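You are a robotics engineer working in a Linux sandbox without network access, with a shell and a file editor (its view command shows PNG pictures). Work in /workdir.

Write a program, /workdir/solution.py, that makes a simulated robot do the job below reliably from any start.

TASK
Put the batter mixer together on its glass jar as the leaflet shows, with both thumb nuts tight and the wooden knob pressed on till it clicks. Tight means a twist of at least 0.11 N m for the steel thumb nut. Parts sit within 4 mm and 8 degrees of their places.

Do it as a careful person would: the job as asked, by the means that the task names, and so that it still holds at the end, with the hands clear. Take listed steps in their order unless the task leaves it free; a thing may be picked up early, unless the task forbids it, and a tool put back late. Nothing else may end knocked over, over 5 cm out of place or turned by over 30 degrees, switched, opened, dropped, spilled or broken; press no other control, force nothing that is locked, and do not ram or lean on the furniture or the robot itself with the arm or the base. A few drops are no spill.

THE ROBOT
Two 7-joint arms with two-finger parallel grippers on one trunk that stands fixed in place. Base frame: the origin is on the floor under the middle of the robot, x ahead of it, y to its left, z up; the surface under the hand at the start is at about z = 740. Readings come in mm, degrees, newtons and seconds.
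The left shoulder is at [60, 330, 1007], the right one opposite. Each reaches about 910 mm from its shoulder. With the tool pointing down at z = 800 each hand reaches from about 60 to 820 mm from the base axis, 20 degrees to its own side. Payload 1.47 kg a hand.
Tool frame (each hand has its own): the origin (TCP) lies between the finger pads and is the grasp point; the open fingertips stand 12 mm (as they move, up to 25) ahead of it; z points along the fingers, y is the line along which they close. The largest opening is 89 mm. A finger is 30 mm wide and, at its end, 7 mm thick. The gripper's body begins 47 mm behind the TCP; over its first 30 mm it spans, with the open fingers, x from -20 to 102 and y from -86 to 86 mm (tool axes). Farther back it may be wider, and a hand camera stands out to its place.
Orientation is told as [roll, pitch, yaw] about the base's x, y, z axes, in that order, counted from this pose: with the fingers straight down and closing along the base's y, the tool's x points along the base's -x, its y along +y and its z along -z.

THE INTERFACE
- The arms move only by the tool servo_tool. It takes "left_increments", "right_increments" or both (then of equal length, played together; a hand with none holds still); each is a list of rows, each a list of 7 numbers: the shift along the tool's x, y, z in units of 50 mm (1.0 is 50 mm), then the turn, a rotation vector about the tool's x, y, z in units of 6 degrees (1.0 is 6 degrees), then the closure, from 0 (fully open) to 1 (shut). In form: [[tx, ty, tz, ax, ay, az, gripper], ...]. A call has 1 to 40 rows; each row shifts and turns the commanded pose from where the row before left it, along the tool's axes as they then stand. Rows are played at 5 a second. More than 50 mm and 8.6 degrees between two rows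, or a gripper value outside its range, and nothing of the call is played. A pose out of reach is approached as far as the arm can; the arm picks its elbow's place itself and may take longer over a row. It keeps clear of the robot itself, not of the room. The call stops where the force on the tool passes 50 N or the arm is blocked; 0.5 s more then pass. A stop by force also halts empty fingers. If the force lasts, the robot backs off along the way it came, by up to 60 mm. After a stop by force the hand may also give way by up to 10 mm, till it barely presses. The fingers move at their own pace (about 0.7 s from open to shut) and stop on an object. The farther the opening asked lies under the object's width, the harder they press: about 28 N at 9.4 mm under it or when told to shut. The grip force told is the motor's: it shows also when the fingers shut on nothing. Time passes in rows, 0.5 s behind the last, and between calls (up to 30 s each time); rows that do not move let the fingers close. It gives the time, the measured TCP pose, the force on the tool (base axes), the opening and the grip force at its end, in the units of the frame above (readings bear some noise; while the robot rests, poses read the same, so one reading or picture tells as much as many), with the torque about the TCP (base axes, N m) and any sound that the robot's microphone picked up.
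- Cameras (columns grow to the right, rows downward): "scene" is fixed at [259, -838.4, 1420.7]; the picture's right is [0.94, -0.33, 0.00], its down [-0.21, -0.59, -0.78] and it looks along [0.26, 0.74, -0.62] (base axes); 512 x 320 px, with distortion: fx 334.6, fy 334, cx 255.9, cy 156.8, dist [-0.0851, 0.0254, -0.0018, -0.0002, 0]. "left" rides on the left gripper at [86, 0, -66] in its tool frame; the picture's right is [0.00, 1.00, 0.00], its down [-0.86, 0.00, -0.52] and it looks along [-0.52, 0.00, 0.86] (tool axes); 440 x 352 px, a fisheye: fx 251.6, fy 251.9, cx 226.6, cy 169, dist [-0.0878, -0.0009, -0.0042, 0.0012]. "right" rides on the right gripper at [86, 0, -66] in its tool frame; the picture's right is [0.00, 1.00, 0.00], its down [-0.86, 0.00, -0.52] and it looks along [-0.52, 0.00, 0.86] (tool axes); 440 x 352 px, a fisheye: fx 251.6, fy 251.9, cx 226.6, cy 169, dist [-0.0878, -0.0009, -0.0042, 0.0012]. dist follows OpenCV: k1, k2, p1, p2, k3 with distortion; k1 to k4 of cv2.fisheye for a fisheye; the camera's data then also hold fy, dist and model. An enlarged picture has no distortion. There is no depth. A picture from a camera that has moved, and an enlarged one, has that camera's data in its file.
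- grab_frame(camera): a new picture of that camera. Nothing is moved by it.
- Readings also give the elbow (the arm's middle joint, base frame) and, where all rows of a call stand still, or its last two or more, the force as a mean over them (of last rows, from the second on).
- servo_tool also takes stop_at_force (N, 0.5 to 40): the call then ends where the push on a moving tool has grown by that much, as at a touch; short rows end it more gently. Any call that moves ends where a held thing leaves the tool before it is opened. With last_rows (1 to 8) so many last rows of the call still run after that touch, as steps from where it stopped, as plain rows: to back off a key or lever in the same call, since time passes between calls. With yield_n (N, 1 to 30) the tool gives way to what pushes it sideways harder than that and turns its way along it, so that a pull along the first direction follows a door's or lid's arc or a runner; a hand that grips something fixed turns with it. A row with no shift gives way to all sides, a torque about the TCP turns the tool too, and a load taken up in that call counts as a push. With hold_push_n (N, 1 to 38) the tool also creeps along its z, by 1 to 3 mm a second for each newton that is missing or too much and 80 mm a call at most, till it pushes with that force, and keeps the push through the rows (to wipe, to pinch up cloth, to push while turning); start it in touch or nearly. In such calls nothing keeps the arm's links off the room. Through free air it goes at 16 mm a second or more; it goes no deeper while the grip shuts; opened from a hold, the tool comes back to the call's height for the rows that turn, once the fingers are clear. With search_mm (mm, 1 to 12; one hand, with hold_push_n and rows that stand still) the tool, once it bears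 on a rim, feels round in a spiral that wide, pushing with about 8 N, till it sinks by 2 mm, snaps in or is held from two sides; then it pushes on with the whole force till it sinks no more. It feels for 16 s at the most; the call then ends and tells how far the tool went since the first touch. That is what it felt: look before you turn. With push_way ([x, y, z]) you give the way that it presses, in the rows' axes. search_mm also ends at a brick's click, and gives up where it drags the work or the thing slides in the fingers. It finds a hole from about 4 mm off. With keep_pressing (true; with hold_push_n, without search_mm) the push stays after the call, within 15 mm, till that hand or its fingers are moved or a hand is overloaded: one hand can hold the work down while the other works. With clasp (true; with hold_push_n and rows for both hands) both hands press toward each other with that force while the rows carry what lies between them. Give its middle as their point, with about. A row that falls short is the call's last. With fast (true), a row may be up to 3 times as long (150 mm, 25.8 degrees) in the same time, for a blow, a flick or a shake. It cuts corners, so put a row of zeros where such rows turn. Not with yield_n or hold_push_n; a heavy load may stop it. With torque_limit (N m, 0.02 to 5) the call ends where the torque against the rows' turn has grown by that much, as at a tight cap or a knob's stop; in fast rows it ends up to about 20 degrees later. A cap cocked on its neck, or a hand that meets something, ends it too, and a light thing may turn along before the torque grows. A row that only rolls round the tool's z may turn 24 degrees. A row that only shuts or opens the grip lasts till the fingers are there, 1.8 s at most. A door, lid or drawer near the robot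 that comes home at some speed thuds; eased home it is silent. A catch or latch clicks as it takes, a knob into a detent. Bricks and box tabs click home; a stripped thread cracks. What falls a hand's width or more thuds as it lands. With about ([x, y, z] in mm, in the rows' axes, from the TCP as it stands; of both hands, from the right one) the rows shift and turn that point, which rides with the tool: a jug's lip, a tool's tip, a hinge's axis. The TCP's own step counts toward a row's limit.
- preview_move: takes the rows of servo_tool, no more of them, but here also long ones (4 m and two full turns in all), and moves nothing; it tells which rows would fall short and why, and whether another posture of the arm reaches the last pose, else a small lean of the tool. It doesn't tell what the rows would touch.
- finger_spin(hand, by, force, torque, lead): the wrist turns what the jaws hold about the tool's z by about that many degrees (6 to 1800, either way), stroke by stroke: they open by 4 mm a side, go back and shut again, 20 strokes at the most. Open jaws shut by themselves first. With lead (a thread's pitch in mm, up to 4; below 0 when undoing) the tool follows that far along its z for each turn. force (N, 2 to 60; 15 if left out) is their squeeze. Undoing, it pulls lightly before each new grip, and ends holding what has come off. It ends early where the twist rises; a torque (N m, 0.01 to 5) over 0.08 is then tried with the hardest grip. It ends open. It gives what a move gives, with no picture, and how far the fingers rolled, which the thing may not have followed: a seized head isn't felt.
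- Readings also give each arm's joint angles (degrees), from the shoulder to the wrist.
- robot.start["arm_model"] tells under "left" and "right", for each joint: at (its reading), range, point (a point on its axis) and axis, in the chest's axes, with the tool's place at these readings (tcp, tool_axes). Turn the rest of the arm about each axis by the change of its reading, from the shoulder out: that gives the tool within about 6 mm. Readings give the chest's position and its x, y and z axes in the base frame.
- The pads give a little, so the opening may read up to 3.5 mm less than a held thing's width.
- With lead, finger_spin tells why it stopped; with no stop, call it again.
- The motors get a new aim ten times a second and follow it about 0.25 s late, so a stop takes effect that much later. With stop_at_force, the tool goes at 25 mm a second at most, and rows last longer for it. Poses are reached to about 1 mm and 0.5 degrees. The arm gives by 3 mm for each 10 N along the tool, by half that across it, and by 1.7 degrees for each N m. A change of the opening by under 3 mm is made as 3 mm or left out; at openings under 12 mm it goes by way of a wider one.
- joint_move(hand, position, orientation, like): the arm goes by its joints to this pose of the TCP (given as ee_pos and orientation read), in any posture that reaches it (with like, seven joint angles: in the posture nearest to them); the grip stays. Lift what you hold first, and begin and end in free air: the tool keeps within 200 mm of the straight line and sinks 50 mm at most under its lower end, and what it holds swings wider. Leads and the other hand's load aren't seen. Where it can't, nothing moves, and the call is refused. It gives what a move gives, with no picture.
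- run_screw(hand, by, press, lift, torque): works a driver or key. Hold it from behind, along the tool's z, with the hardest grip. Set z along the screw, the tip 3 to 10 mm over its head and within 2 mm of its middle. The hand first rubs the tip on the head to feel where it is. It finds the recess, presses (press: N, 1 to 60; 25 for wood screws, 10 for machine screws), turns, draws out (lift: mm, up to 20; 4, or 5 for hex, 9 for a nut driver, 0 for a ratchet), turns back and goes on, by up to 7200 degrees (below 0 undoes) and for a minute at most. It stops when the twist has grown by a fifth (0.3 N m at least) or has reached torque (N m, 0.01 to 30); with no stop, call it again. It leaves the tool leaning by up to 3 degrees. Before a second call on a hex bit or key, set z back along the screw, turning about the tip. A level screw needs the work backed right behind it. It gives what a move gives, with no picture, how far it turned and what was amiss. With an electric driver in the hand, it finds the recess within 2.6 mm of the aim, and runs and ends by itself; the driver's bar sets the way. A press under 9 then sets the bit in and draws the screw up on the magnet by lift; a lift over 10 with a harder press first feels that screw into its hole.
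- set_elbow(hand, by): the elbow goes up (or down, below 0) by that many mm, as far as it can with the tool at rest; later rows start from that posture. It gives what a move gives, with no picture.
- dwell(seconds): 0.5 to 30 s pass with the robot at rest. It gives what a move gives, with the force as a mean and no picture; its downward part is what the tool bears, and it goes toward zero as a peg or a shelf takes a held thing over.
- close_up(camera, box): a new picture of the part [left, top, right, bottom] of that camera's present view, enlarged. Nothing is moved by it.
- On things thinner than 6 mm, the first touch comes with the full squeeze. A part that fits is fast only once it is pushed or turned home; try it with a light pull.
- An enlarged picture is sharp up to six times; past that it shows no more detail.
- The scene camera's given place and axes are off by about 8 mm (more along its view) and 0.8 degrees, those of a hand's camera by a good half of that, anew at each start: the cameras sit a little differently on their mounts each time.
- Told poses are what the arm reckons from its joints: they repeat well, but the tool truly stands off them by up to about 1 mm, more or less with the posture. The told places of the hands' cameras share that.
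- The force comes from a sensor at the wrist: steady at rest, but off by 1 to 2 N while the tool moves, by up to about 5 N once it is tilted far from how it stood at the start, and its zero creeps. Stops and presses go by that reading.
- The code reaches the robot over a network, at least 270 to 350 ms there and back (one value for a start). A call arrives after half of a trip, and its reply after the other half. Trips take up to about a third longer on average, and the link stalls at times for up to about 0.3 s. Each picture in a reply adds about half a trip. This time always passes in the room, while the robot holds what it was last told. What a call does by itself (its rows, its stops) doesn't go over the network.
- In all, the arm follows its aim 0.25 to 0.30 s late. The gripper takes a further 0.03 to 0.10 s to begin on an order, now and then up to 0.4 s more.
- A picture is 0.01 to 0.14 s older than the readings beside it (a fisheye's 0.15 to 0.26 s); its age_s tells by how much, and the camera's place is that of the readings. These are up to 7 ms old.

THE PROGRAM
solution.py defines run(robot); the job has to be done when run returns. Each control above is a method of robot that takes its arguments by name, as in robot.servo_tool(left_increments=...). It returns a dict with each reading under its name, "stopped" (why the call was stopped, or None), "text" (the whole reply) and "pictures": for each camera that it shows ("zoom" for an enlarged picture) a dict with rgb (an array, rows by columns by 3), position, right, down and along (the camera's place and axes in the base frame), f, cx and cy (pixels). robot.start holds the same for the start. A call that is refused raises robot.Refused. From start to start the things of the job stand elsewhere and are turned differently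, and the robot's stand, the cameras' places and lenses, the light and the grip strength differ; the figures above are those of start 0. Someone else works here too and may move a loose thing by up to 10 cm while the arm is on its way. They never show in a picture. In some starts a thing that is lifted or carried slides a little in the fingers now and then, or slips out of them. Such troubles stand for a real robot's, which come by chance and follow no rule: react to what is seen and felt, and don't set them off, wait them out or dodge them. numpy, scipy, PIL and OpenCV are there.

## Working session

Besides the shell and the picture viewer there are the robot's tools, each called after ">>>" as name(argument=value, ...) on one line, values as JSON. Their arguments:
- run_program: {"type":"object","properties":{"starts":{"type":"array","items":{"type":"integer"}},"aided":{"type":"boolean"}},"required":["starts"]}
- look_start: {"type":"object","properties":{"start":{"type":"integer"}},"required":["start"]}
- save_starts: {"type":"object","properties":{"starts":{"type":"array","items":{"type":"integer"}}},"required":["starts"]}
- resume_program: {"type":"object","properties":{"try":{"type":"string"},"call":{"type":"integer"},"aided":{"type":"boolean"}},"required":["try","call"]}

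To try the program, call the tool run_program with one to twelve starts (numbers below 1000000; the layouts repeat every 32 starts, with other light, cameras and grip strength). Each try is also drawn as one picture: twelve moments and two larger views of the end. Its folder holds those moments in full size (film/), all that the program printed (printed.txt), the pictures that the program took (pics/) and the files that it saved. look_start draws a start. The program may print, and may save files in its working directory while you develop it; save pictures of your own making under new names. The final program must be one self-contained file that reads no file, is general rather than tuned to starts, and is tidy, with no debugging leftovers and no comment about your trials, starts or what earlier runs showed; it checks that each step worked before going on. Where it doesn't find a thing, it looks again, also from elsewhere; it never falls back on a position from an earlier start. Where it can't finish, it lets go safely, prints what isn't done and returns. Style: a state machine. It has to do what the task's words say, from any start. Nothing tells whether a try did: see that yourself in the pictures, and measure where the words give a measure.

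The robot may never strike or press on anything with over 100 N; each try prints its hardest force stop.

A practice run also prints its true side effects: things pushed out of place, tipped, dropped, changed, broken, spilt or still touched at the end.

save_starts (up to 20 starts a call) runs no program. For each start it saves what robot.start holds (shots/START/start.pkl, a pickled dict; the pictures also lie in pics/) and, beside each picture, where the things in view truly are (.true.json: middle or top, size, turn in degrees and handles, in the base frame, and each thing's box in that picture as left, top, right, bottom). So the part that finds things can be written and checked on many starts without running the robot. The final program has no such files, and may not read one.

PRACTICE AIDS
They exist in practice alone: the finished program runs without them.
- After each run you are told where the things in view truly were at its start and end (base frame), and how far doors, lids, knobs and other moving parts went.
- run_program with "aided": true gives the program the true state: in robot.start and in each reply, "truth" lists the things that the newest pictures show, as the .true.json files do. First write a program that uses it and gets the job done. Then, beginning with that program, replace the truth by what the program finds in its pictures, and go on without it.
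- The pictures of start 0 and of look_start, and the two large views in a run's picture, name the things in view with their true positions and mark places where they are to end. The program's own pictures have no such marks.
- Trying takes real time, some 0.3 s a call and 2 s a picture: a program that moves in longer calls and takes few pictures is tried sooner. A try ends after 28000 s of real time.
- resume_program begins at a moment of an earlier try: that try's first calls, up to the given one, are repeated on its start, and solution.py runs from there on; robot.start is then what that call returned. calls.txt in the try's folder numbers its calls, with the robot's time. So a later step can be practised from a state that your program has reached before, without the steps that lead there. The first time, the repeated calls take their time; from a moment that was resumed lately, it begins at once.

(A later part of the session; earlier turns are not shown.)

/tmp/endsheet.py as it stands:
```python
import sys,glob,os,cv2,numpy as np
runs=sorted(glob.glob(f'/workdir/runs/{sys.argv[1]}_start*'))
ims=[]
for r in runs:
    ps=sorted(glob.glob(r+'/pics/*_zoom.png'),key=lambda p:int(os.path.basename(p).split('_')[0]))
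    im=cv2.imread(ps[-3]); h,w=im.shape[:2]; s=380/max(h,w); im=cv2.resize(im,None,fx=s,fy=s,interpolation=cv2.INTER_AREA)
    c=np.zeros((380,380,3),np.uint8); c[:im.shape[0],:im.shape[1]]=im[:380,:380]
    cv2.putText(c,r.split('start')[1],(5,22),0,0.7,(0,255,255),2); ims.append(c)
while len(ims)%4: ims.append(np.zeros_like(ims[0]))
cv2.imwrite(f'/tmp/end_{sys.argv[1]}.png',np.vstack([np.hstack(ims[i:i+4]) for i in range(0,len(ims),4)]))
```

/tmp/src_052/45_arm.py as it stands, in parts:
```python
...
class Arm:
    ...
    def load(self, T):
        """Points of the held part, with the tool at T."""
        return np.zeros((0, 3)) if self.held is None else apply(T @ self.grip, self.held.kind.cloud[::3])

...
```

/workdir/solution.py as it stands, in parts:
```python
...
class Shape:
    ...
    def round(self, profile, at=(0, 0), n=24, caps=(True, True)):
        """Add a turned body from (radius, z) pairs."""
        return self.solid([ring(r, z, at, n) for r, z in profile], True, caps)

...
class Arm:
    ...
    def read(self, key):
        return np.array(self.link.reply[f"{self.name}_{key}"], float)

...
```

View /tmp/end_052.png

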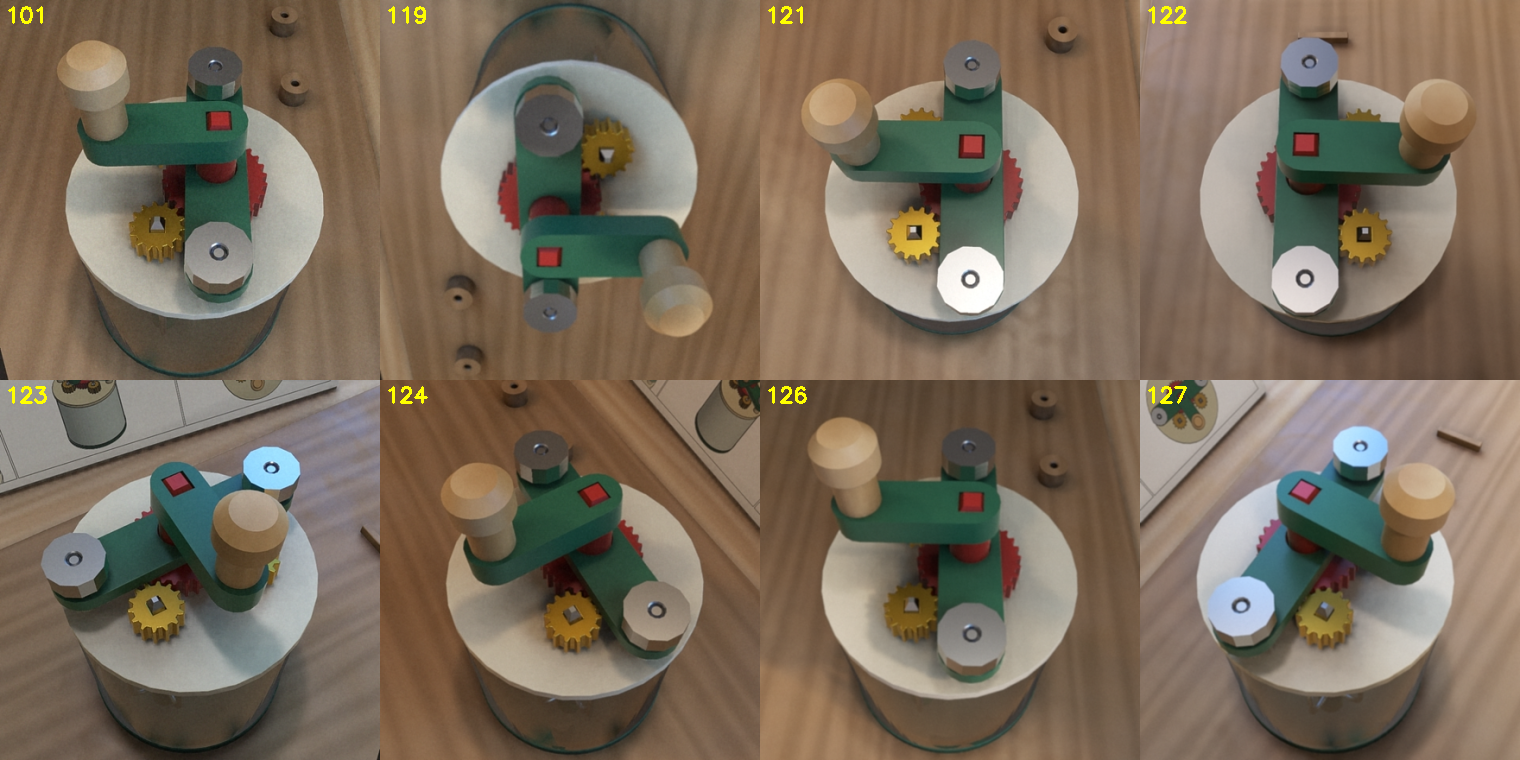

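>>> run_program(starts=[107,108,109,110,112,116,120,125])

```text
start 107: the program ran to its end; ended at 2195 s after 806 calls; force stops 0; side effects: none; picture: runs/053_start107/film.png
truly, at the start (base frame, mm): wire beater middle [724.0, -42.0, 767.0], turned 104.0 degrees; wire beater middle [758.0, 240.0, 767.0], turned 87.0 degrees; cream gear plate middle [594.0, 260.0, 775.0], turned 35.0 degrees; small brass gear middle [575.0, 98.0, 758.0], turned 50.0 degrees; small brass gear middle [689.0, 71.0, 758.0], turned -164.0 degrees; large red gear middle [435.0, -355.0, 779.0], turned 104.0 degrees; green bridge middle [620.0, -230.0, 764.0], turned -90.0 degrees; green crank middle [508.0, -254.0, 767.0], turned 76.0 degrees; steel thumb nut middle [670.0, -405.0, 759.0], turned 85.0 degrees; steel thumb nut middle [612.0, -396.0, 759.0], turned 106.0 degrees; wooden crank knob middle [579.0, -298.0, 764.0], turned 14.0 degrees; glass mixer jar middle [615.0, -30.0, 807.0], turned -90.0 degrees; oak parts board middle [595.0, -30.0, 754.0], turned -90.0 degrees
truly, at the end (base frame, mm): wire beater middle [601.0, -56.0, 823.0], turned 89.0 degrees; wire beater middle [601.0, -4.0, 823.0], turned 90.0 degrees; cream gear plate middle [617.0, -30.0, 879.0], turned -90.0 degrees; small brass gear middle [601.0, -4.0, 874.0], turned 0.0 degrees; small brass gear middle [601.0, -57.0, 874.0], turned 1.0 degrees; large red gear middle [626.0, -30.0, 895.0], turned -3.0 degrees; green bridge middle [626.0, -30.0, 885.0], turned -90.0 degrees; green crank middle [603.0, -30.0, 921.0], turned 177.0 degrees; steel thumb nut middle [626.0, 20.0, 896.0], turned 73.0 degrees; steel thumb nut middle [626.0, -80.0, 896.0], turned 133.0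 degrees; wooden crank knob middle [579.0, -29.0, 937.0], turned -34.0 degrees
beater 1: in place
beater 2: no grasp reaches the beater
beater 2: no grasp reaches the beater
beater 2: the beater was hemmed in and had to be pushed aside
beater 2: in place
plate: in place
brass gear 1: in place
brass gear 2: in place
red gear: in place
bridge: in place
thumb nut 1: in place
thumb nut 2: the thumb nut is not where it seemed to be
thumb nut 2: in place
crank: in place
knob: in place
The mixer is put together.

start 108: the program ran to its end; ended at 2045 s after 734 calls; force stops 0; side effects: none; picture: runs/053_start108/film.png
truly, at the start (base frame, mm): wire beater middle [726.0, 149.0, 773.0], turned -147.0 degrees; wire beater middle [618.0, 253.0, 771.0], turned -40.0 degrees; cream gear plate middle [461.0, 155.0, 775.0], turned -180.0 degrees; small brass gear middle [413.0, -51.0, 751.0], turned -166.0 degrees; small brass gear middle [670.0, -100.0, 758.0], turned 103.0 degrees; large red gear middle [700.0, -373.0, 779.0], turned 73.0 degrees; green bridge middle [620.0, -180.0, 764.0], turned -90.0 degrees; green crank middle [480.0, -22.0, 767.0], turned -165.0 degrees; steel thumb nut middle [634.0, -368.0, 759.0], turned 66.0 degrees; steel thumb nut middle [528.0, -255.0, 759.0], turned 103.0 degrees; wooden crank knob middle [412.0, -120.0, 756.0], turned -180.0 degrees; glass mixer jar middle [615.0, 20.0, 807.0], turned -90.0 degrees; oak parts board middle [595.0, 20.0, 754.0], turned -90.0 degrees
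truly, at the end (base frame, mm): wire beater middle [600.0, -6.0, 823.0], turned -90.0 degrees; wire beater middle [601.0, 46.0, 823.0], turned 1.0 degrees; cream gear plate middle [617.0, 19.0, 879.0], turned -91.0 degrees; small brass gear middle [600.0, -6.0, 874.0], turned -1.0 degrees; small brass gear middle [601.0, 46.0, 874.0], turned 90.0 degrees; large red gear middle [627.0, 19.0, 895.0], turned 89.0 degrees; green bridge middle [627.0, 19.0, 885.0], turned -90.0 degrees; green crank middle [603.0, 19.0, 921.0], turned 179.0 degrees; steel thumb nut middle [626.0, -31.0, 896.0], turned -46.0 degrees; steel thumb nut middle [627.0, 69.0, 896.0], turned 74.0 degrees; wooden crank knob middle [579.0, 20.0, 937.0], turned 63.0 degrees
beater 1: in place
beater 2: in place
plate: in place
brass gear 1: in place
brass gear 2: no grasp reaches the brass gear
brass gear 2: in place
red gear: in place
bridge: in place
thumb nut 1: in place
thumb nut 2: in place
crank: in place
knob: in place
The mixer is put together.

start 109: the program ran to its end; ended at 2017 s after 749 calls; force stops 0; side effects: none; picture: runs/053_start109/film.png
truly, at the start (base frame, mm): wire beater middle [398.0, 85.0, 767.0], turned -27.0 degrees; wire beater middle [633.0, 216.0, 771.0], turned -69.0 degrees; cream gear plate middle [678.0, 372.0, 775.0], turned -93.0 degrees; small brass gear middle [520.0, -108.0, 758.0], turned 36.0 degrees; small brass gear middle [697.0, 141.0, 758.0], turned -95.0 degrees; large red gear middle [673.0, -290.0, 779.0], turned -54.0 degrees; green bridge middle [570.0, -180.0, 764.0], turned -90.0 degrees; green crank middle [402.0, -3.0, 767.0], turned -47.0 degrees; steel thumb nut middle [542.0, -292.0, 759.0], turned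 47.0 degrees; steel thumb nut middle [367.0, -272.0, 752.0], turned 97.0 degrees; wooden crank knob middle [675.0, -34.0, 764.0], turned -101.0 degrees; glass mixer jar middle [565.0, 20.0, 807.0], turned -90.0 degrees; oak parts board middle [545.0, 20.0, 754.0], turned -90.0 degrees
truly, at the end (base frame, mm): wire beater middle [551.0, 46.0, 823.0], turned 91.0 degrees; wire beater middle [551.0, -6.0, 823.0], turned 0.0 degrees; cream gear plate middle [568.0, 19.0, 879.0], turned -90.0 degrees; small brass gear middle [552.0, -7.0, 874.0], turned 179.0 degrees; small brass gear middle [552.0, 45.0, 874.0], turned -179.0 degrees; large red gear middle [577.0, 19.0, 895.0], turned -91.0 degrees; green bridge middle [577.0, 20.0, 885.0], turned -91.0 degrees; green crank middle [554.0, 19.0, 920.0], turned 179.0 degrees; steel thumb nut middle [578.0, 69.0, 896.0], turned 141.0 degrees; steel thumb nut middle [577.0, -31.0, 896.0], turned -106.0 degrees; wooden crank knob middle [530.0, 19.0, 936.0], turned 67.0 degrees
beater 1: in place
beater 2: the fingers met something beside the beater
beater 2: in place
plate: in place
brass gear 1: in place
brass gear 2: in place
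red gear: in place
bridge: in place
thumb nut 1: in place
thumb nut 2: in place
crank: in place
knob: the crank stood 4 degrees off and had to be turned back
knob: in place
The mixer is put together.

start 110: the program ran to its end; ended at 1975 s after 729 calls; force stops 0; side effects: none; picture: runs/053_start110/film.png
truly, at the start (base frame, mm): wire beater middle [585.0, 165.0, 771.0], turned -40.0 degrees; wire beater middle [577.0, 297.0, 770.0], turned 74.0 degrees; cream gear plate middle [373.0, 336.0, 775.0], turned -32.0 degrees; small brass gear middle [629.0, -279.0, 746.0], turned -130.0 degrees; small brass gear middle [600.0, -132.0, 758.0], turned 38.0 degrees; large red gear middle [362.0, -244.0, 779.0], turned 165.0 degrees; green bridge middle [470.0, -130.0, 764.0], turned -90.0 degrees; green crank middle [317.0, 187.0, 767.0], turned -25.0 degrees; steel thumb nut middle [368.0, -318.0, 759.0], turned 27.0 degrees; steel thumb nut middle [427.0, -321.0, 759.0], turned -16.0 degrees; wooden crank knob middle [268.0, 1.0, 759.0], turned 148.0 degrees; glass mixer jar middle [465.0, 70.0, 807.0], turned -90.0 degrees; oak parts board middle [445.0, 70.0, 754.0], turned -90.0 degrees; leaflet middle [784.0, 115.0, 873.0], turned -82.0 degrees
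truly, at the end (base frame, mm): wire beater middle [451.0, 95.0, 823.0], turned 180.0 degrees; wire beater middle [451.0, 43.0, 823.0], turned 0.0 degrees; cream gear plate middle [467.0, 68.0, 879.0], turned -91.0 degrees; small brass gear middle [451.0, 43.0, 874.0], turned 179.0 degrees; small brass gear middle [453.0, 95.0, 874.0], turned 179.0 degrees; large red gear middle [477.0, 68.0, 895.0], turned 178.0 degrees; green bridge middle [477.0, 68.0, 885.0], turned 89.0 degrees; green crank middle [453.0, 69.0, 920.0], turned 178.0 degrees; steel thumb nut middle [477.0, 118.0, 896.0], turned 133.0 degrees; steel thumb nut middle [476.0, 18.0, 896.0], turned 15.0 degrees; wooden crank knob middle [430.0, 70.0, 936.0], turned 130.0 degrees; pot stand frame middle [555.0, -765.0, 749.0], turned -90.0 degrees
beater 1: in place
beater 2: in place
plate: in place
brass gear 1: in place
brass gear 2: in place
red gear: in place
bridge: in place
thumb nut 1: in place
thumb nut 2: in place
crank: in place
knob: in place
The mixer is put together.

start 112: the program ran to its end; ended at 2097 s after 751 calls; force stops 0; side effects: none; picture: runs/053_start112/film.png
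truly, at the start (base frame, mm): wire beater middle [717.0, 75.0, 760.0], turned 178.0 degrees; wire beater middle [610.0, 260.0, 771.0], turned -15.0 degrees; cream gear plate middle [410.0, 274.0, 775.0], turned 98.0 degrees; small brass gear middle [570.0, 145.0, 758.0], turned 149.0 degrees; small brass gear middle [664.0, 44.0, 758.0], turned 94.0 degrees; large red gear middle [688.0, -334.0, 779.0], turned -117.0 degrees; green bridge middle [570.0, -180.0, 764.0], turned -90.0 degrees; green crank middle [405.0, -150.0, 767.0], turned -1.0 degrees; steel thumb nut middle [463.0, -362.0, 759.0], turned -106.0 degrees; steel thumb nut middle [362.0, -277.0, 754.0], turned -83.0 degrees; wooden crank knob middle [711.0, -177.0, 764.0], turned -26.0 degrees; glass mixer jar middle [565.0, 20.0, 807.0], turned -90.0 degrees; oak parts board middle [545.0, 20.0, 754.0], turned -90.0 degrees
truly, at the end (base frame, mm): wire beater middle [552.0, -6.0, 823.0], turned 0.0 degrees; wire beater middle [552.0, 46.0, 823.0], turned 89.0 degrees; cream gear plate middle [568.0, 19.0, 879.0], turned -90.0 degrees; small brass gear middle [553.0, -7.0, 874.0], turned -89.0 degrees; small brass gear middle [552.0, 45.0, 874.0], turned 90.0 degrees; large red gear middle [578.0, 19.0, 895.0], turned 1.0 degrees; green bridge middle [578.0, 19.0, 885.0], turned -90.0 degrees; green crank middle [554.0, 18.0, 920.0], turned -179.0 degrees; steel thumb nut middle [577.0, 69.0, 896.0], turned 165.0 degrees; steel thumb nut middle [578.0, -31.0, 896.0], turned 165.0 degrees; wooden crank knob middle [530.0, 18.0, 936.0], turned -20.0 degrees
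beater 1: in place
beater 2: in place
plate: in place
brass gear 1: in place
brass gear 2: in place
red gear: in place
bridge: in place
thumb nut 1: in place
thumb nut 2: in place
crank: in place
knob: in place
The mixer is put together.

start 116: the program ran to its end; ended at 2372 s after 887 calls; force stops 0; side effects: none; picture: runs/053_start116/film.png
truly, at the start (base frame, mm): wire beater middle [553.0, 20.0, 767.0], turned 157.0 degrees; wire beater middle [496.0, 212.0, 773.0], turned 14.0 degrees; cream gear plate middle [328.0, 202.0, 775.0], turned -81.0 degrees; small brass gear middle [575.0, -193.0, 752.0], turned 54.0 degrees; small brass gear middle [490.0, -254.0, 758.0], turned -147.0 degrees; large red gear middle [208.0, -393.0, 774.0], turned -177.0 degrees; green bridge middle [420.0, -280.0, 764.0], turned -90.0 degrees; green crank middle [347.0, -212.0, 767.0], turned 130.0 degrees; steel thumb nut middle [472.0, -356.0, 759.0], turned 174.0 degrees; steel thumb nut middle [453.0, -466.0, 759.0], turned 97.0 degrees; wooden crank knob middle [259.0, -279.0, 764.0], turned -52.0 degrees; glass mixer jar middle [415.0, -80.0, 807.0], turned -90.0 degrees; oak parts board middle [395.0, -80.0, 754.0], turned -90.0 degrees; leaflet middle [713.0, -167.0, 873.0], turned -89.0 degrees
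truly, at the end (base frame, mm): wire beater middle [400.0, -107.0, 823.0], turned 90.0 degrees; wire beater middle [400.0, -55.0, 823.0], turned 90.0 degrees; cream gear plate middle [417.0, -81.0, 879.0], turned -91.0 degrees; small brass gear middle [400.0, -107.0, 874.0], turned 179.0 degrees; small brass gear middle [401.0, -55.0, 874.0], turned 180.0 degrees; large red gear middle [426.0, -82.0, 895.0], turned 180.0 degrees; green bridge middle [427.0, -81.0, 885.0], turned 89.0 degrees; green crank middle [403.0, -82.0, 920.0], turned 180.0 degrees; steel thumb nut middle [425.0, -132.0, 896.0], turned 102.0 degrees; steel thumb nut middle [427.0, -32.0, 896.0], turned -133.0 degrees; wooden crank knob middle [379.0, -82.0, 936.0], turned 52.0 degrees
beater 1: the beater has shifted
beater 1: in place
beater 2: in place
plate: the plate slipped out of the fingers
plate: in place
brass gear 1: in place
brass gear 2: in place
red gear: in place
bridge: in place
thumb nut 1: in place
thumb nut 2: in place
crank: the crank slipped out of the fingers
crank: in place
knob: in place
The mixer is put together.

start 120: the program ran to its end; ended at 2250 s after 817 calls; force stops 0; side effects: none; picture: runs/053_start120/film.png
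truly, at the start (base frame, mm): wire beater middle [321.0, 128.0, 771.0], turned 74.0 degrees; wire beater middle [564.0, 265.0, 771.0], turned -13.0 degrees; cream gear plate middle [423.0, 337.0, 775.0], turned 21.0 degrees; small brass gear middle [571.0, 91.0, 758.0], turned -20.0 degrees; small brass gear middle [311.0, 60.0, 758.0], turned 160.0 degrees; large red gear middle [310.0, -259.0, 779.0], turned 166.0 degrees; green bridge middle [470.0, -80.0, 764.0], turned -90.0 degrees; green crank middle [549.0, -115.0, 767.0], turned 5.0 degrees; steel thumb nut middle [477.0, -248.0, 759.0], turned 69.0 degrees; steel thumb nut middle [565.0, -213.0, 759.0], turned -170.0 degrees; wooden crank knob middle [590.0, -9.0, 764.0], turned -96.0 degrees; glass mixer jar middle [465.0, 120.0, 807.0], turned -90.0 degrees; oak parts board middle [445.0, 120.0, 754.0], turned -90.0 degrees
truly, at the end (base frame, mm): wire beater middle [451.0, 147.0, 823.0], turned -89.0 degrees; wire beater middle [451.0, 95.0, 823.0], turned 90.0 degrees; cream gear plate middle [468.0, 121.0, 879.0], turned -91.0 degrees; small brass gear middle [451.0, 95.0, 874.0], turned 90.0 degrees; small brass gear middle [452.0, 147.0, 874.0], turned -89.0 degrees; large red gear middle [477.0, 121.0, 895.0], turned 178.0 degrees; green bridge middle [477.0, 121.0, 885.0], turned -92.0 degrees; green crank middle [454.0, 121.0, 920.0], turned 178.0 degrees; steel thumb nut middle [478.0, 171.0, 896.0], turned 131.0 degrees; steel thumb nut middle [476.0, 71.0, 896.0], turned -166.0 degrees; wooden crank knob middle [430.0, 121.0, 936.0], turned 129.0 degrees; pot stand frame middle [555.0, -715.0, 749.0], turned -90.0 degrees
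beater 1: the beater does not sit in the jaws as it should
beater 1: the beater slipped out of the fingers
beater 1: in place
beater 2: in place
plate: in place
brass gear 1: in place
brass gear 2: in place
red gear: in place
bridge: in place
thumb nut 1: in place
thumb nut 2: in place
crank: in place
knob: the knob slipped out of the fingers
knob: in place
The mixer is put together.

start 125: the program ran to its end; ended at 2031 s after 720 calls; force stops 0; side effects: none; picture: runs/053_start125/film.png
truly, at the start (base frame, mm): wire beater middle [637.0, -26.0, 767.0], turned 37.0 degrees; wire beater middle [667.0, 268.0, 760.0], turned 9.0 degrees; cream gear plate middle [468.0, 136.0, 775.0], turned -146.0 degrees; small brass gear middle [348.0, -140.0, 758.0], turned -5.0 degrees; small brass gear middle [454.0, -301.0, 758.0], turned -117.0 degrees; large red gear middle [542.0, -440.0, 779.0], turned 180.0 degrees; green bridge middle [520.0, -230.0, 764.0], turned -90.0 degrees; green crank middle [315.0, 10.0, 764.0], turned 22.0 degrees; steel thumb nut middle [411.0, -422.0, 759.0], turned 9.0 degrees; steel thumb nut middle [463.0, -391.0, 759.0], turned -126.0 degrees; wooden crank knob middle [661.0, -347.0, 764.0], turned -34.0 degrees; glass mixer jar middle [515.0, -30.0, 807.0], turned -90.0 degrees; oak parts board middle [495.0, -30.0, 754.0], turned -90.0 degrees
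truly, at the end (base frame, mm): wire beater middle [500.0, -56.0, 823.0], turned -90.0 degrees; wire beater middle [500.0, -4.0, 823.0], turned 1.0 degrees; cream gear plate middle [517.0, -31.0, 879.0], turned -90.0 degrees; small brass gear middle [500.0, -5.0, 874.0], turned 1.0 degrees; small brass gear middle [500.0, -57.0, 874.0], turned -90.0 degrees; large red gear middle [526.0, -31.0, 895.0], turned 180.0 degrees; green bridge middle [525.0, -31.0, 885.0], turned -90.0 degrees; green crank middle [503.0, -31.0, 920.0], turned 180.0 degrees; steel thumb nut middle [526.0, -81.0, 896.0], turned -15.0 degrees; steel thumb nut middle [526.0, 19.0, 896.0], turned -136.0 degrees; wooden crank knob middle [479.0, -30.0, 936.0], turned -31.0 degrees
beater 1: in place
beater 2: in place
plate: in place
brass gear 1: in place
brass gear 2: in place
red gear: in place
bridge: in place
thumb nut 1: in place
thumb nut 2: the thumb nut is not where it seemed to be
thumb nut 2: in place
crank: in place
knob: in place
The mixer is put together.
```

```bash
cd /workdir; md5sum solution.py runs/05[23]_start*/solution.py | awk '{print $1}' | sort | uniq -c; python3 /tmp/endsheet.py 053
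echo "--- comments"; grep -n "#" solution.py | grep -v "# --" ; echo "--- leftovers"; grep -niE "open\(|pickle|truth|imwrite|trial|debug|todo:|start [0-9]" solution.py; echo "--- prints"; grep -n "print(" solution.py
python3 - <<'E'
import ast,re,collections
src=open('/workdir/solution.py').read(); t=ast.parse(src)
words=collections.Counter(re.findall(r'[A-Za-z_]\w*',src))
names={n.name for n in ast.walk(t) if isinstance(n,(ast.FunctionDef,ast.ClassDef))}|{x.id for n in t.body if isinstance(n,ast.Assign) for x in ast.walk(n.targets[0]) if isinstance(x,ast.Name)}
print('unused:',[n for n in names if words[n]<2])
# true end positions as reported: jar, plate, nut, nut, knob, crank yaw
R={119:((465,70),(467,71),(475,21),(476,121),(429,73),178),121:((465,-80),(468,-80),(476,-130),(478,-31),(430,-79),178),
122:((515,70),(517,71),(526,21),(527,121),(480,72),179),123:((565,70),(566,70),(575,20),(574,120),(528,68),181),
124:((515,-30),(517,-31),(525,-81),(527,19),(479,-30),179),126:((565,20),(567,21),(576,-29),(577,71),(530,24),177),
127:((565,70),(567,70),(577,20),(576,120),(530,70),179),101:((515,20),(518,20),(526,-31),(528,69),(480,20),180),
107:((615,-30),(617,-30),(626,-80),(626,20),(579,-29),177),108:((615,20),(617,19),(626,-31),(627,69),(579,20),179),
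109:((565,20),(568,19),(577,-31),(578,69),(530,19),179),110:((465,70),(467,68),(476,18),(477,118),(430,70),178),
112:((565,20),(568,19),(578,-31),(577,69),(530,18),181),116:((415,-80),(417,-81),(425,-132),(427,-32),(379,-82),180),
120:((465,120),(468,121),(476,71),(478,171),(430,121),178),125:((515,-30),(517,-31),(526,-81),(526,19),(479,-30),180)}
import numpy as np
for s,(j,p,a,b,k,y) in R.items():
    j,p=np.array(j),np.array(p); n=lambda u,v:round(float(np.hypot(*(np.array(u)-v))),1)
    print(s,'vs jar at start: plate',n(p,j),'nuts',n(a,j+[9,-50]),n(b,j+[9,50]),'knob',n(k,j+[-37,0]),'| vs plate: nuts',n(a,p+[9,-50]),n(b,p+[9,50]),'knob',n(k,p+[-37,0]),'crank',y-180)
E
```

```text
     17 bc09429cbf8b6bc727b29f713537bd8e
--- comments
226:# Each part has its origin in the middle of its underside and z along the way it goes on.
227:# The jar and the plate share their x and y: the bridge runs along x, the beaters stand at -y.
--- leftovers
1995:        if not self.todo:
--- prints
745:def footprint(points, margin):
800:                seen &= ~footprint(shadow, 3)[part]
1939:            allowed &= ~footprint(np.vstack([world.sheet, world.sheet + [400, 0, 0]]), 8)
1940:        allowed &= ~footprint(world.built["jar"].cloud, 4)
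1948:                    allowed &= ~footprint(thing.cloud, 6)
2501:        print(f"{step.label}: in place")
2509:        print(f"{self.step.label if self.todo else 'end'}: {trouble}")
2534:                print(f"The {arm.name} hand keeps the {arm.held.kind.name}: it finds no safe place for it.")
2535:        print("Not done: " + ", ".join(step.label for step in self.todo) if self.todo else "The mixer is put together.")
unused: []
119 vs jar at start: plate 2.2 nuts 1.4 2.2 knob 3.2 | vs plate: nuts 1.0 0.0 knob 2.2 crank -2
121 vs jar at start: plate 3.0 nuts 2.0 4.1 knob 2.2 | vs plate: nuts 1.0 1.4 knob 1.4 crank -2
122 vs jar at start: plate 2.2 nuts 2.2 3.2 knob 2.8 | vs plate: nuts 0.0 1.0 knob 1.0 crank -1
123 vs jar at start: plate 1.0 nuts 1.0 0.0 knob 2.0 | vs plate: nuts 0.0 1.0 knob 2.2 crank 1
124 vs jar at start: plate 2.2 nuts 1.4 3.2 knob 1.0 | vs plate: nuts 1.0 1.0 knob 1.4 crank -1
126 vs jar at start: plate 2.2 nuts 2.2 3.2 knob 4.5 | vs plate: nuts 0.0 1.0 knob 3.0 crank -3
127 vs jar at start: plate 2.0 nuts 3.0 2.0 knob 2.0 | vs plate: nuts 1.0 0.0 knob 0.0 crank -1
101 vs jar at start: plate 3.0 nuts 2.2 4.1 knob 2.0 | vs plate: nuts 1.4 1.4 knob 1.0 crank 0
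107 vs jar at start: plate 2.0 nuts 2.0 2.0 knob 1.4 | vs plate: nuts 0.0 0.0 knob 1.4 crank -3
108 vs jar at start: plate 2.2 nuts 2.2 3.2 knob 1.0 | vs plate: nuts 0.0 1.0 knob 1.4 crank -1
109 vs jar at start: plate 3.2 nuts 3.2 4.1 knob 2.2 | vs plate: nuts 0.0 1.0 knob 1.0 crank -1
110 vs jar at start: plate 2.8 nuts 2.8 3.6 knob 2.0 | vs plate: nuts 0.0 1.0 knob 2.0 crank -2
112 vs jar at start: plate 3.2 nuts 4.1 3.2 knob 2.8 | vs plate: nuts 1.0 0.0 knob 1.4 crank 1
116 vs jar at start: plate 2.2 nuts 2.2 3.6 knob 2.2 | vs plate: nuts 1.4 1.4 knob 1.4 crank 0
120 vs jar at start: plate 3.2 nuts 2.2 4.1 knob 2.2 | vs plate: nuts 1.0 1.0 knob 1.0 crank -2
125 vs jar at start: plate 2.2 nuts 2.2 2.2 knob 1.0 | vs plate: nuts 0.0 0.0 knob 1.4 crank 0
```

View /tmp/end_053.png

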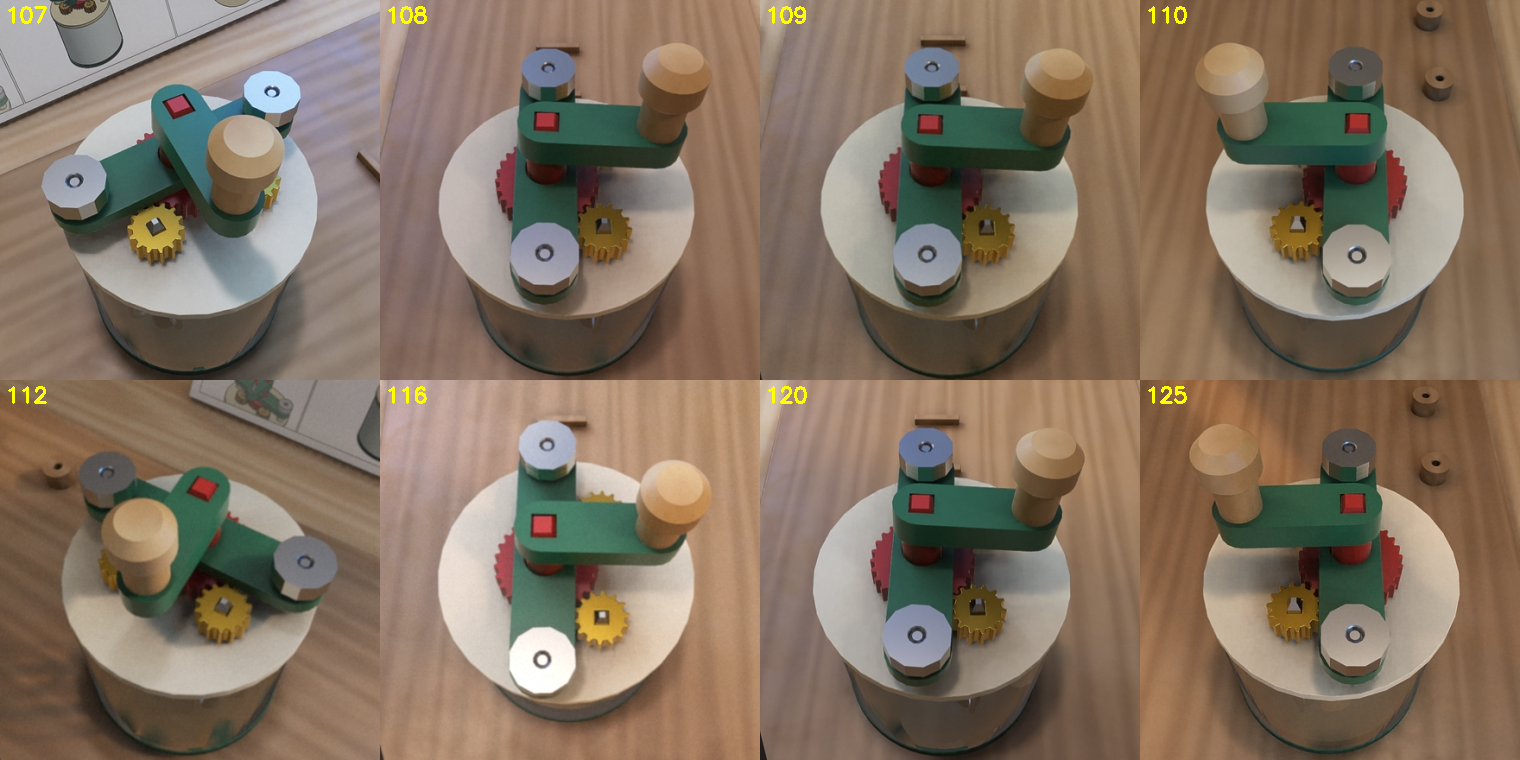

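```bash
cd /workdir; echo ---; ls shots/0 shots/0/pics 2>/dev/null | head -20; python3 - <<'E'
import json,glob
for f in sorted(glob.glob('/workdir/shots/0/**/*.true.json',recursive=True))[:3]:
    d=json.load(open(f)); L=d if isinstance(d,list) else d.get('things',d)
    for t in L:
        if any(k in json.dumps(t) for k in ('jar','plate','board')): print(f[-22:],json.dumps(t)[:420])
E
for s in 117 115 111 106; do echo "== $s"; grep -E "locate_base . (jar|plate) " runs/051_start$s/log.txt | cut -c1-100; done
```

```text
---
shots/0:
pics
start.pkl

shots/0/pics:
000_left.json
000_left.png
000_left.true.json
000_right.json
000_right.png
000_right.true.json
000_scene.json
000_scene.png
000_scene.true.json
ics/000_left.true.json {"name": "cream gear plate", "centre": [454.0, 204.0, 775.0], "size": [126.0, 126.0, 46.0], "yaw": 150.0, "tilt": 0, "foot_top_z": [752.0, 798.0], "box": [293, 51, 380, 145]}
ics/000_left.true.json {"name": "glass mixer jar", "centre": [565.0, -80.0, 807.0], "size": [122.0, 122.0, 110.0], "yaw": -90.0, "tilt": 0, "foot_top_z": [752.0, 862.0], "box": [82, 130, 185, 251]}
ics/000_left.true.json {"name": "oak parts board", "centre": [545.0, -80.0, 754.0], "size": [860.0, 340.0, 28.0], "yaw": -90.0, "tilt": 0, "foot_top_z": [740.0, 768.0], "box": [-19, 68, 420, 219]}
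cs/000_right.true.json {"name": "cream gear plate", "centre": [454.0, 204.0, 775.0], "size": [126.0, 126.0, 46.0], "yaw": 150.0, "tilt": 0, "foot_top_z": [752.0, 798.0], "box": [399, 110, 437, 161]}
cs/000_right.true.json {"name": "glass mixer jar", "centre": [565.0, -80.0, 807.0], "size": [122.0, 122.0, 110.0], "yaw": -90.0, "tilt": 0, "foot_top_z": [752.0, 862.0], "box": [290, 150, 362, 232]}
cs/000_right.true.json {"name": "oak parts board", "centre": [545.0, -80.0, 754.0], "size": [860.0, 340.0, 28.0], "yaw": -90.0, "tilt": 0, "foot_top_z": [740.0, 768.0], "box": [107, 91, 449, 222]}
cs/000_scene.true.json {"name": "cream gear plate", "centre": [454.0, 204.0, 775.0], "size": [126.0, 126.0, 46.0], "yaw": 150.0, "tilt": 0, "foot_top_z": [752.0, 798.0], "box": [193, 110, 227, 130]}
cs/000_scene.true.json {"name": "glass mixer jar", "centre": [565.0, -80.0, 807.0], "size": [122.0, 122.0, 110.0], "yaw": -90.0, "tilt": 0, "foot_top_z": [752.0, 862.0], "box": [246, 122, 287, 174]}
cs/000_scene.true.json {"name": "oak parts board", "centre": [545.0, -80.0, 754.0], "size": [860.0, 340.0, 28.0], "yaw": -90.0, "tilt": 0, "foot_top_z": [740.0, 768.0], "box": [183, 94, 389, 304]}
== 117
  fit24 locate_base r jar a=0.73 core [464.87  20.2  763.98] tilt 0.1 yaw -90.0 d [ 0.8   1.87 -0.02
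  fit25 locate_base r jar a=0.73 core [464.87  20.19 763.99] tilt 0.1 yaw -90.0
  fit26 locate_base r jar a=0.73 core [464.87  20.2  763.99] tilt 0.1 yaw -90.0 d [-0. -0. -0.] r [-
  fit34 locate_base r jar a=0.65 core [464.74  20.35 764.17] tilt 0.2 yaw -89.8 d [-0.16 -0.13  0.17
  fit35 locate_base r jar a=0.65 core [464.74  20.35 764.17] tilt 0.2 yaw -89.8 d [-0.16 -0.13  0.17
  fit38 locate_base r jar a=0.70 core [464.87  20.37 764.22] tilt 0.1 yaw -89.9 d [-0.02  0.13  0.05
  fit39 locate_base r jar a=0.70 core [464.87  20.37 764.22] tilt 0.1 yaw -89.9 d [-0.02  0.13  0.05
  fit47 locate_base r jar a=0.60 core [464.88  20.14 764.23] tilt 0.1 yaw -90.1 d [0.23 0.01 0.01] r
  fit48 locate_base r jar a=0.59 core [464.87  20.15 764.23] tilt 0.0 yaw -89.9 d [0.22 0.01 0.01] r
  fit51 locate_base r jar a=0.61 core [464.92  20.43 764.  ] tilt 0.1 yaw -89.7 d [-0.28  0.05 -0.23
  fit52 locate_base r jar a=0.61 core [464.92  20.43 764.  ] tilt 0.1 yaw -89.7 d [-0.28  0.05 -0.23
  fit59 locate_base r plate a=0.72 core [465.65  21.93 867.59] tilt 0.1 yaw -87.0 d [-0.97  0.93 -0.
  fit61 locate_base r plate a=0.72 core [465.5   21.73 867.67] tilt 0.1 yaw -87.1 d [ 0.2  -0.16  0.
  fit67 locate_base r plate a=0.70 core [465.63  21.39 867.66] tilt 0.0 yaw -87.0 d [ 0.35  0.11 -0.
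  fit70 locate_base r plate a=0.73 core [465.69  21.2  867.61] tilt 0.1 yaw -87.0 d [ 0.19  0.06 -0.
  fit76 locate_base r plate a=0.73 core [465.45  21.55 867.63] tilt 0.0 yaw -87.2 d [-0.36 -0.22  0.
  fit80 locate_base r plate a=0.73 core [465.33  21.49 867.71] tilt 0.1 yaw -87.2 d [ 0.05 -0.13  0.
  fit85 locate_base r plate a=0.74 core [465.48  21.63 867.51] tilt 0.1 yaw -87.2 d [-0.13  0.15 -0.
  fit88 locate_base l plate a=0.70 core [465.31  21.32 867.36] tilt 0.0 yaw -87.2 d [ 0.3  -0.18 -0.
  fit93 locate_base l plate a=0.75 core [465.52  21.43 867.51] tilt 0.0 yaw -87.1 d [-0.1   0.21  0.
== 115
  fit25 locate_base r jar a=0.68 core [565.22  19.81 764.25] tilt 0.1 yaw -90.1 d [ 0.19 -0.78  0.25
  fit26 locate_base r jar a=0.68 core [565.22  19.81 764.25] tilt 0.1 yaw -90.1
  fit27 locate_base r jar a=0.68 core [565.22  19.81 764.25] tilt 0.1 yaw -90.1 d [-0. -0.  0.] r [-
  fit35 locate_base r jar a=0.65 core [565.36  19.4  764.25] tilt 0.1 yaw -90.3 d [ 0.42  0.14 -0.  
  fit36 locate_base r jar a=0.64 core [565.35  19.4  764.25] tilt 0.1 yaw -90.2 d [0.41 0.14 0.  ] r
  fit39 locate_base r jar a=0.63 core [565.56  19.48 764.23] tilt 0.1 yaw -90.1 d [-0.09  0.21 -0.02
  fit40 locate_base r jar a=0.63 core [565.56  19.49 764.24] tilt 0.1 yaw -90.2 d [-0.09  0.21 -0.02
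  fit48 locate_base r jar a=0.60 core [565.08  19.57 764.11] tilt 0.0 yaw -89.9 d [-0.08 -0.48 -0.12
  fit49 locate_base r jar a=0.60 core [565.08  19.57 764.11] tilt 0.0 yaw -89.9 d [-0.08 -0.48 -0.12
  fit52 locate_base l jar a=0.60 core [565.25  20.04 763.47] tilt 0.1 yaw -89.9 d [-0.46  0.17 -0.63
  fit53 locate_base l jar a=0.60 core [565.24  19.99 763.5 ] tilt 0.1 yaw -89.8 d [-0.42  0.15 -0.61
  fit60 locate_base l plate a=0.72 core [565.75  19.15 867.56] tilt 0.0 yaw -90.0 d [-0.06  0.34  0.
  fit62 locate_base l plate a=0.72 core [565.65  18.87 867.28] tilt 0.1 yaw -90.1 d [ 0.27 -0.11 -0.
  fit68 locate_base l plate a=0.70 core [565.73  19.14 867.5 ] tilt 0.1 yaw -90.2 d [-0.27  0.08  0.
  fit71 locate_base l plate a=0.71 core [566.02  19.49 867.54] tilt 0.1 yaw -90.1 d [-0.35  0.29  0.
  fit77 locate_base l plate a=0.73 core [565.95  20.06 867.7 ] tilt 0.0 yaw -90.6 d [-0.57 -0.07  0.
  fit80 locate_base r plate a=0.73 core [565.75  19.47 867.99] tilt 0.1 yaw -90.7 d [ 0.6  -0.2   0.
  fit85 locate_base r plate a=0.74 core [566.2   19.38 867.86] tilt 0.0 yaw -90.6 d [ 0.08  0.45 -0.
  fit88 locate_base r plate a=0.74 core [566.31  19.27 867.83] tilt 0.1 yaw -90.7 d [ 0.11  0.11 -0.
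  fit93 locate_base r plate a=0.77 core [566.12  19.83 867.8 ] tilt 0.0 yaw -90.4 d [-0.56 -0.19 -0.
== 111
  fit25 locate_base r jar a=0.59 core [564.73 -30.17 764.78] tilt 0.2 yaw -89.9 d [-0.83 -1.27  0.78
  fit26 locate_base r jar a=0.59 core [564.76 -30.17 764.77] tilt 0.2 yaw -89.9
  fit27 locate_base r jar a=0.59 core [564.74 -30.17 764.79] tilt 0.2 yaw -89.9 d [ 0.   -0.02  0.01
  fit35 locate_base r jar a=0.55 core [564.97 -29.76 764.63] tilt 0.1 yaw -90.0 d [-0.41  0.23 -0.16
  fit36 locate_base r jar a=0.55 core [564.99 -29.76 764.63] tilt 0.2 yaw -90.2 d [-0.42  0.25 -0.15
  fit39 locate_base r jar a=0.54 core [564.96 -29.92 764.65] tilt 0.2 yaw -90.0 d [ 0.16 -0.02  0.02
  fit40 locate_base r jar a=0.54 core [565.   -29.91 764.65] tilt 0.2 yaw -90.2 d [0.15 0.01 0.02] r
  fit48 locate_base r jar a=0.50 core [565.12 -30.05 764.71] tilt 0.2 yaw -90.0 d [0.14 0.12 0.06] r
  fit49 locate_base r jar a=0.50 core [565.12 -30.04 764.71] tilt 0.2 yaw -90.0 d [0.13 0.12 0.05] r
  fit52 locate_base l jar a=0.61 core [565.18 -28.82 764.39] tilt 0.2 yaw -89.8 d [-1.22  0.06 -0.32
  fit53 locate_base l jar a=0.61 core [565.14 -28.86 764.39] tilt 0.2 yaw -89.8 d [-1.19  0.02 -0.32
  fit60 locate_base l plate a=0.72 core [565.28 -28.92 868.08] tilt 0.1 yaw -89.7 d [-0.07  0.31  0.
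  fit62 locate_base l plate a=0.72 core [565.23 -29.05 867.9 ] tilt 0.0 yaw -89.7 d [ 0.13 -0.05 -0.
  fit68 locate_base l plate a=0.72 core [565.37 -29.01 868.28] tilt 0.1 yaw -89.7 d [-0.04  0.14  0.
  fit71 locate_base r plate a=0.67 core [564.09 -29.98 868.25] tilt 0.1 yaw -89.7 d [ 0.96 -1.29 -0.
  fit83 locate_base r plate a=0.68 core [564.59 -29.85 868.36] tilt 0.1 yaw -89.7 d [-0.12  0.5   0.
  fit89 locate_base r plate a=0.67 core [564.71 -29.89 868.34] tilt 0.2 yaw -89.9 d [ 0.04  0.12 -0.
  fit92 locate_base r plate a=0.67 core [564.71 -29.59 868.41] tilt 0.1 yaw -89.9 d [-0.3  -0.    0.
  fit97 locate_base r plate a=0.70 core [564.52 -28.84 868.5 ] tilt 0.1 yaw -89.7 d [-0.75 -0.19  0.
  fit100 locate_base r plate a=0.69 core [564.61 -29.17 868.51] tilt 0.2 yaw -89.8 d [0.33 0.09 0.02
  fit105 locate_base r plate a=0.72 core [564.87 -29.09 868.35] tilt 0.2 yaw -89.7 d [-0.08  0.26 -0
== 106
  fit24 locate_base r jar a=0.54 core [614.65  70.04 764.48] tilt 0.0 yaw -90.1 d [ 3.96 -2.35  0.48
  fit25 locate_base r jar a=0.54 core [614.66  70.03 764.48] tilt 0.0 yaw -90.1
  fit26 locate_base r jar a=0.54 core [614.73  70.03 764.46] tilt 0.0 yaw -89.9 d [-0.    0.08 -0.02
  fit34 locate_base r jar a=0.49 core [614.52  70.34 763.99] tilt 0.1 yaw -89.7 d [-0.31 -0.21 -0.47
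  fit35 locate_base r jar a=0.49 core [614.58  70.32 763.97] tilt 0.1 yaw -89.9 d [-0.28 -0.15 -0.49
  fit38 locate_base r jar a=0.51 core [614.69  70.19 764.3 ] tilt 0.0 yaw -90.1 d [0.13 0.11 0.33] r
  fit39 locate_base r jar a=0.51 core [614.69  70.19 764.3 ] tilt 0.0 yaw -90.1 d [0.13 0.11 0.33] r
  fit47 locate_base r jar a=0.47 core [614.75  70.38 764.17] tilt 0.1 yaw -89.6 d [-0.19  0.06 -0.12
  fit48 locate_base r jar a=0.46 core [614.69  70.36 764.21] tilt 0.1 yaw -89.5 d [-0.18  0.01 -0.09
  fit51 locate_base l jar a=0.44 core [614.45  69.87 764.19] tilt 0.1 yaw -90.0 d [ 0.49 -0.25 -0.02
  fit52 locate_base l jar a=0.44 core [614.45  69.88 764.19] tilt 0.1 yaw -90.0 d [ 0.48 -0.24 -0.02
  fit59 locate_base l plate a=0.61 core [614.5   69.39 868.16] tilt 0.1 yaw -89.7 d [-0.24 -0.21  0.
  fit61 locate_base l plate a=0.65 core [614.49  69.15 868.21] tilt 0.1 yaw -89.8 d [ 0.24 -0.01  0.
  fit67 locate_base l plate a=0.65 core [614.41  69.31 868.12] tilt 0.2 yaw -89.9 d [-0.16 -0.08 -0.
  fit70 locate_base r plate a=0.67 core [614.71  69.71 868.08] tilt 0.0 yaw -89.8 d [-0.39  0.31 -0.
  fit76 locate_base r plate a=0.66 core [614.79  69.82 868.32] tilt 0.1 yaw -89.8 d [-0.12  0.08  0.
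  fit79 locate_base r plate a=0.67 core [614.58  69.76 867.99] tilt 0.1 yaw -89.8 d [ 0.06 -0.22 -0.
  fit84 locate_base r plate a=0.69 core [616.02  70.41 868.18] tilt 0.0 yaw -89.5 d [-0.64  1.45  0.
  fit89 locate_base r plate a=0.70 core [615.79  70.48 868.29] tilt 0.1 yaw -89.5 d [-0.07 -0.23  0.
  fit94 locate_base r plate a=0.68 core [615.75  70.04 868.01] tilt 0.1 yaw -89.6 d [ 0.43 -0.04 -0.
```

```bash
cd /workdir; ls start0/pics; cat start0/pics/000_scene.json | head -c 1500; echo; ls runs/053_start109 runs/053_start109/film
```

```text
000_left.json
000_left.png
000_right.json
000_right.png
000_scene.json
000_scene.png
{"position": [259.0, -838.4, 1420.7], "right": [0.9432, -0.3324, 0.0], "down": [-0.2068, -0.587, -0.7827], "along": [0.2601, 0.7382, -0.6224], "f": 334.6, "cx": 255.9, "cy": 156.8, "fy": 334.0, "dist": [-0.0851, 0.0254, -0.0018, -0.0002, 0], "model": "radial", "age_s": 0.098}
runs/053_start109:
calls.txt
film
film.png
pics
printed.txt
solution.py

runs/053_start109/film:
00_0s.png
01_40s.png
02_114s.png
03_175s.png
04_271s.png
05_437s.png
06_609s.png
07_933s.png
08_1097s.png
09_1379s.png
10_1758s.png
11_2017s.png
```

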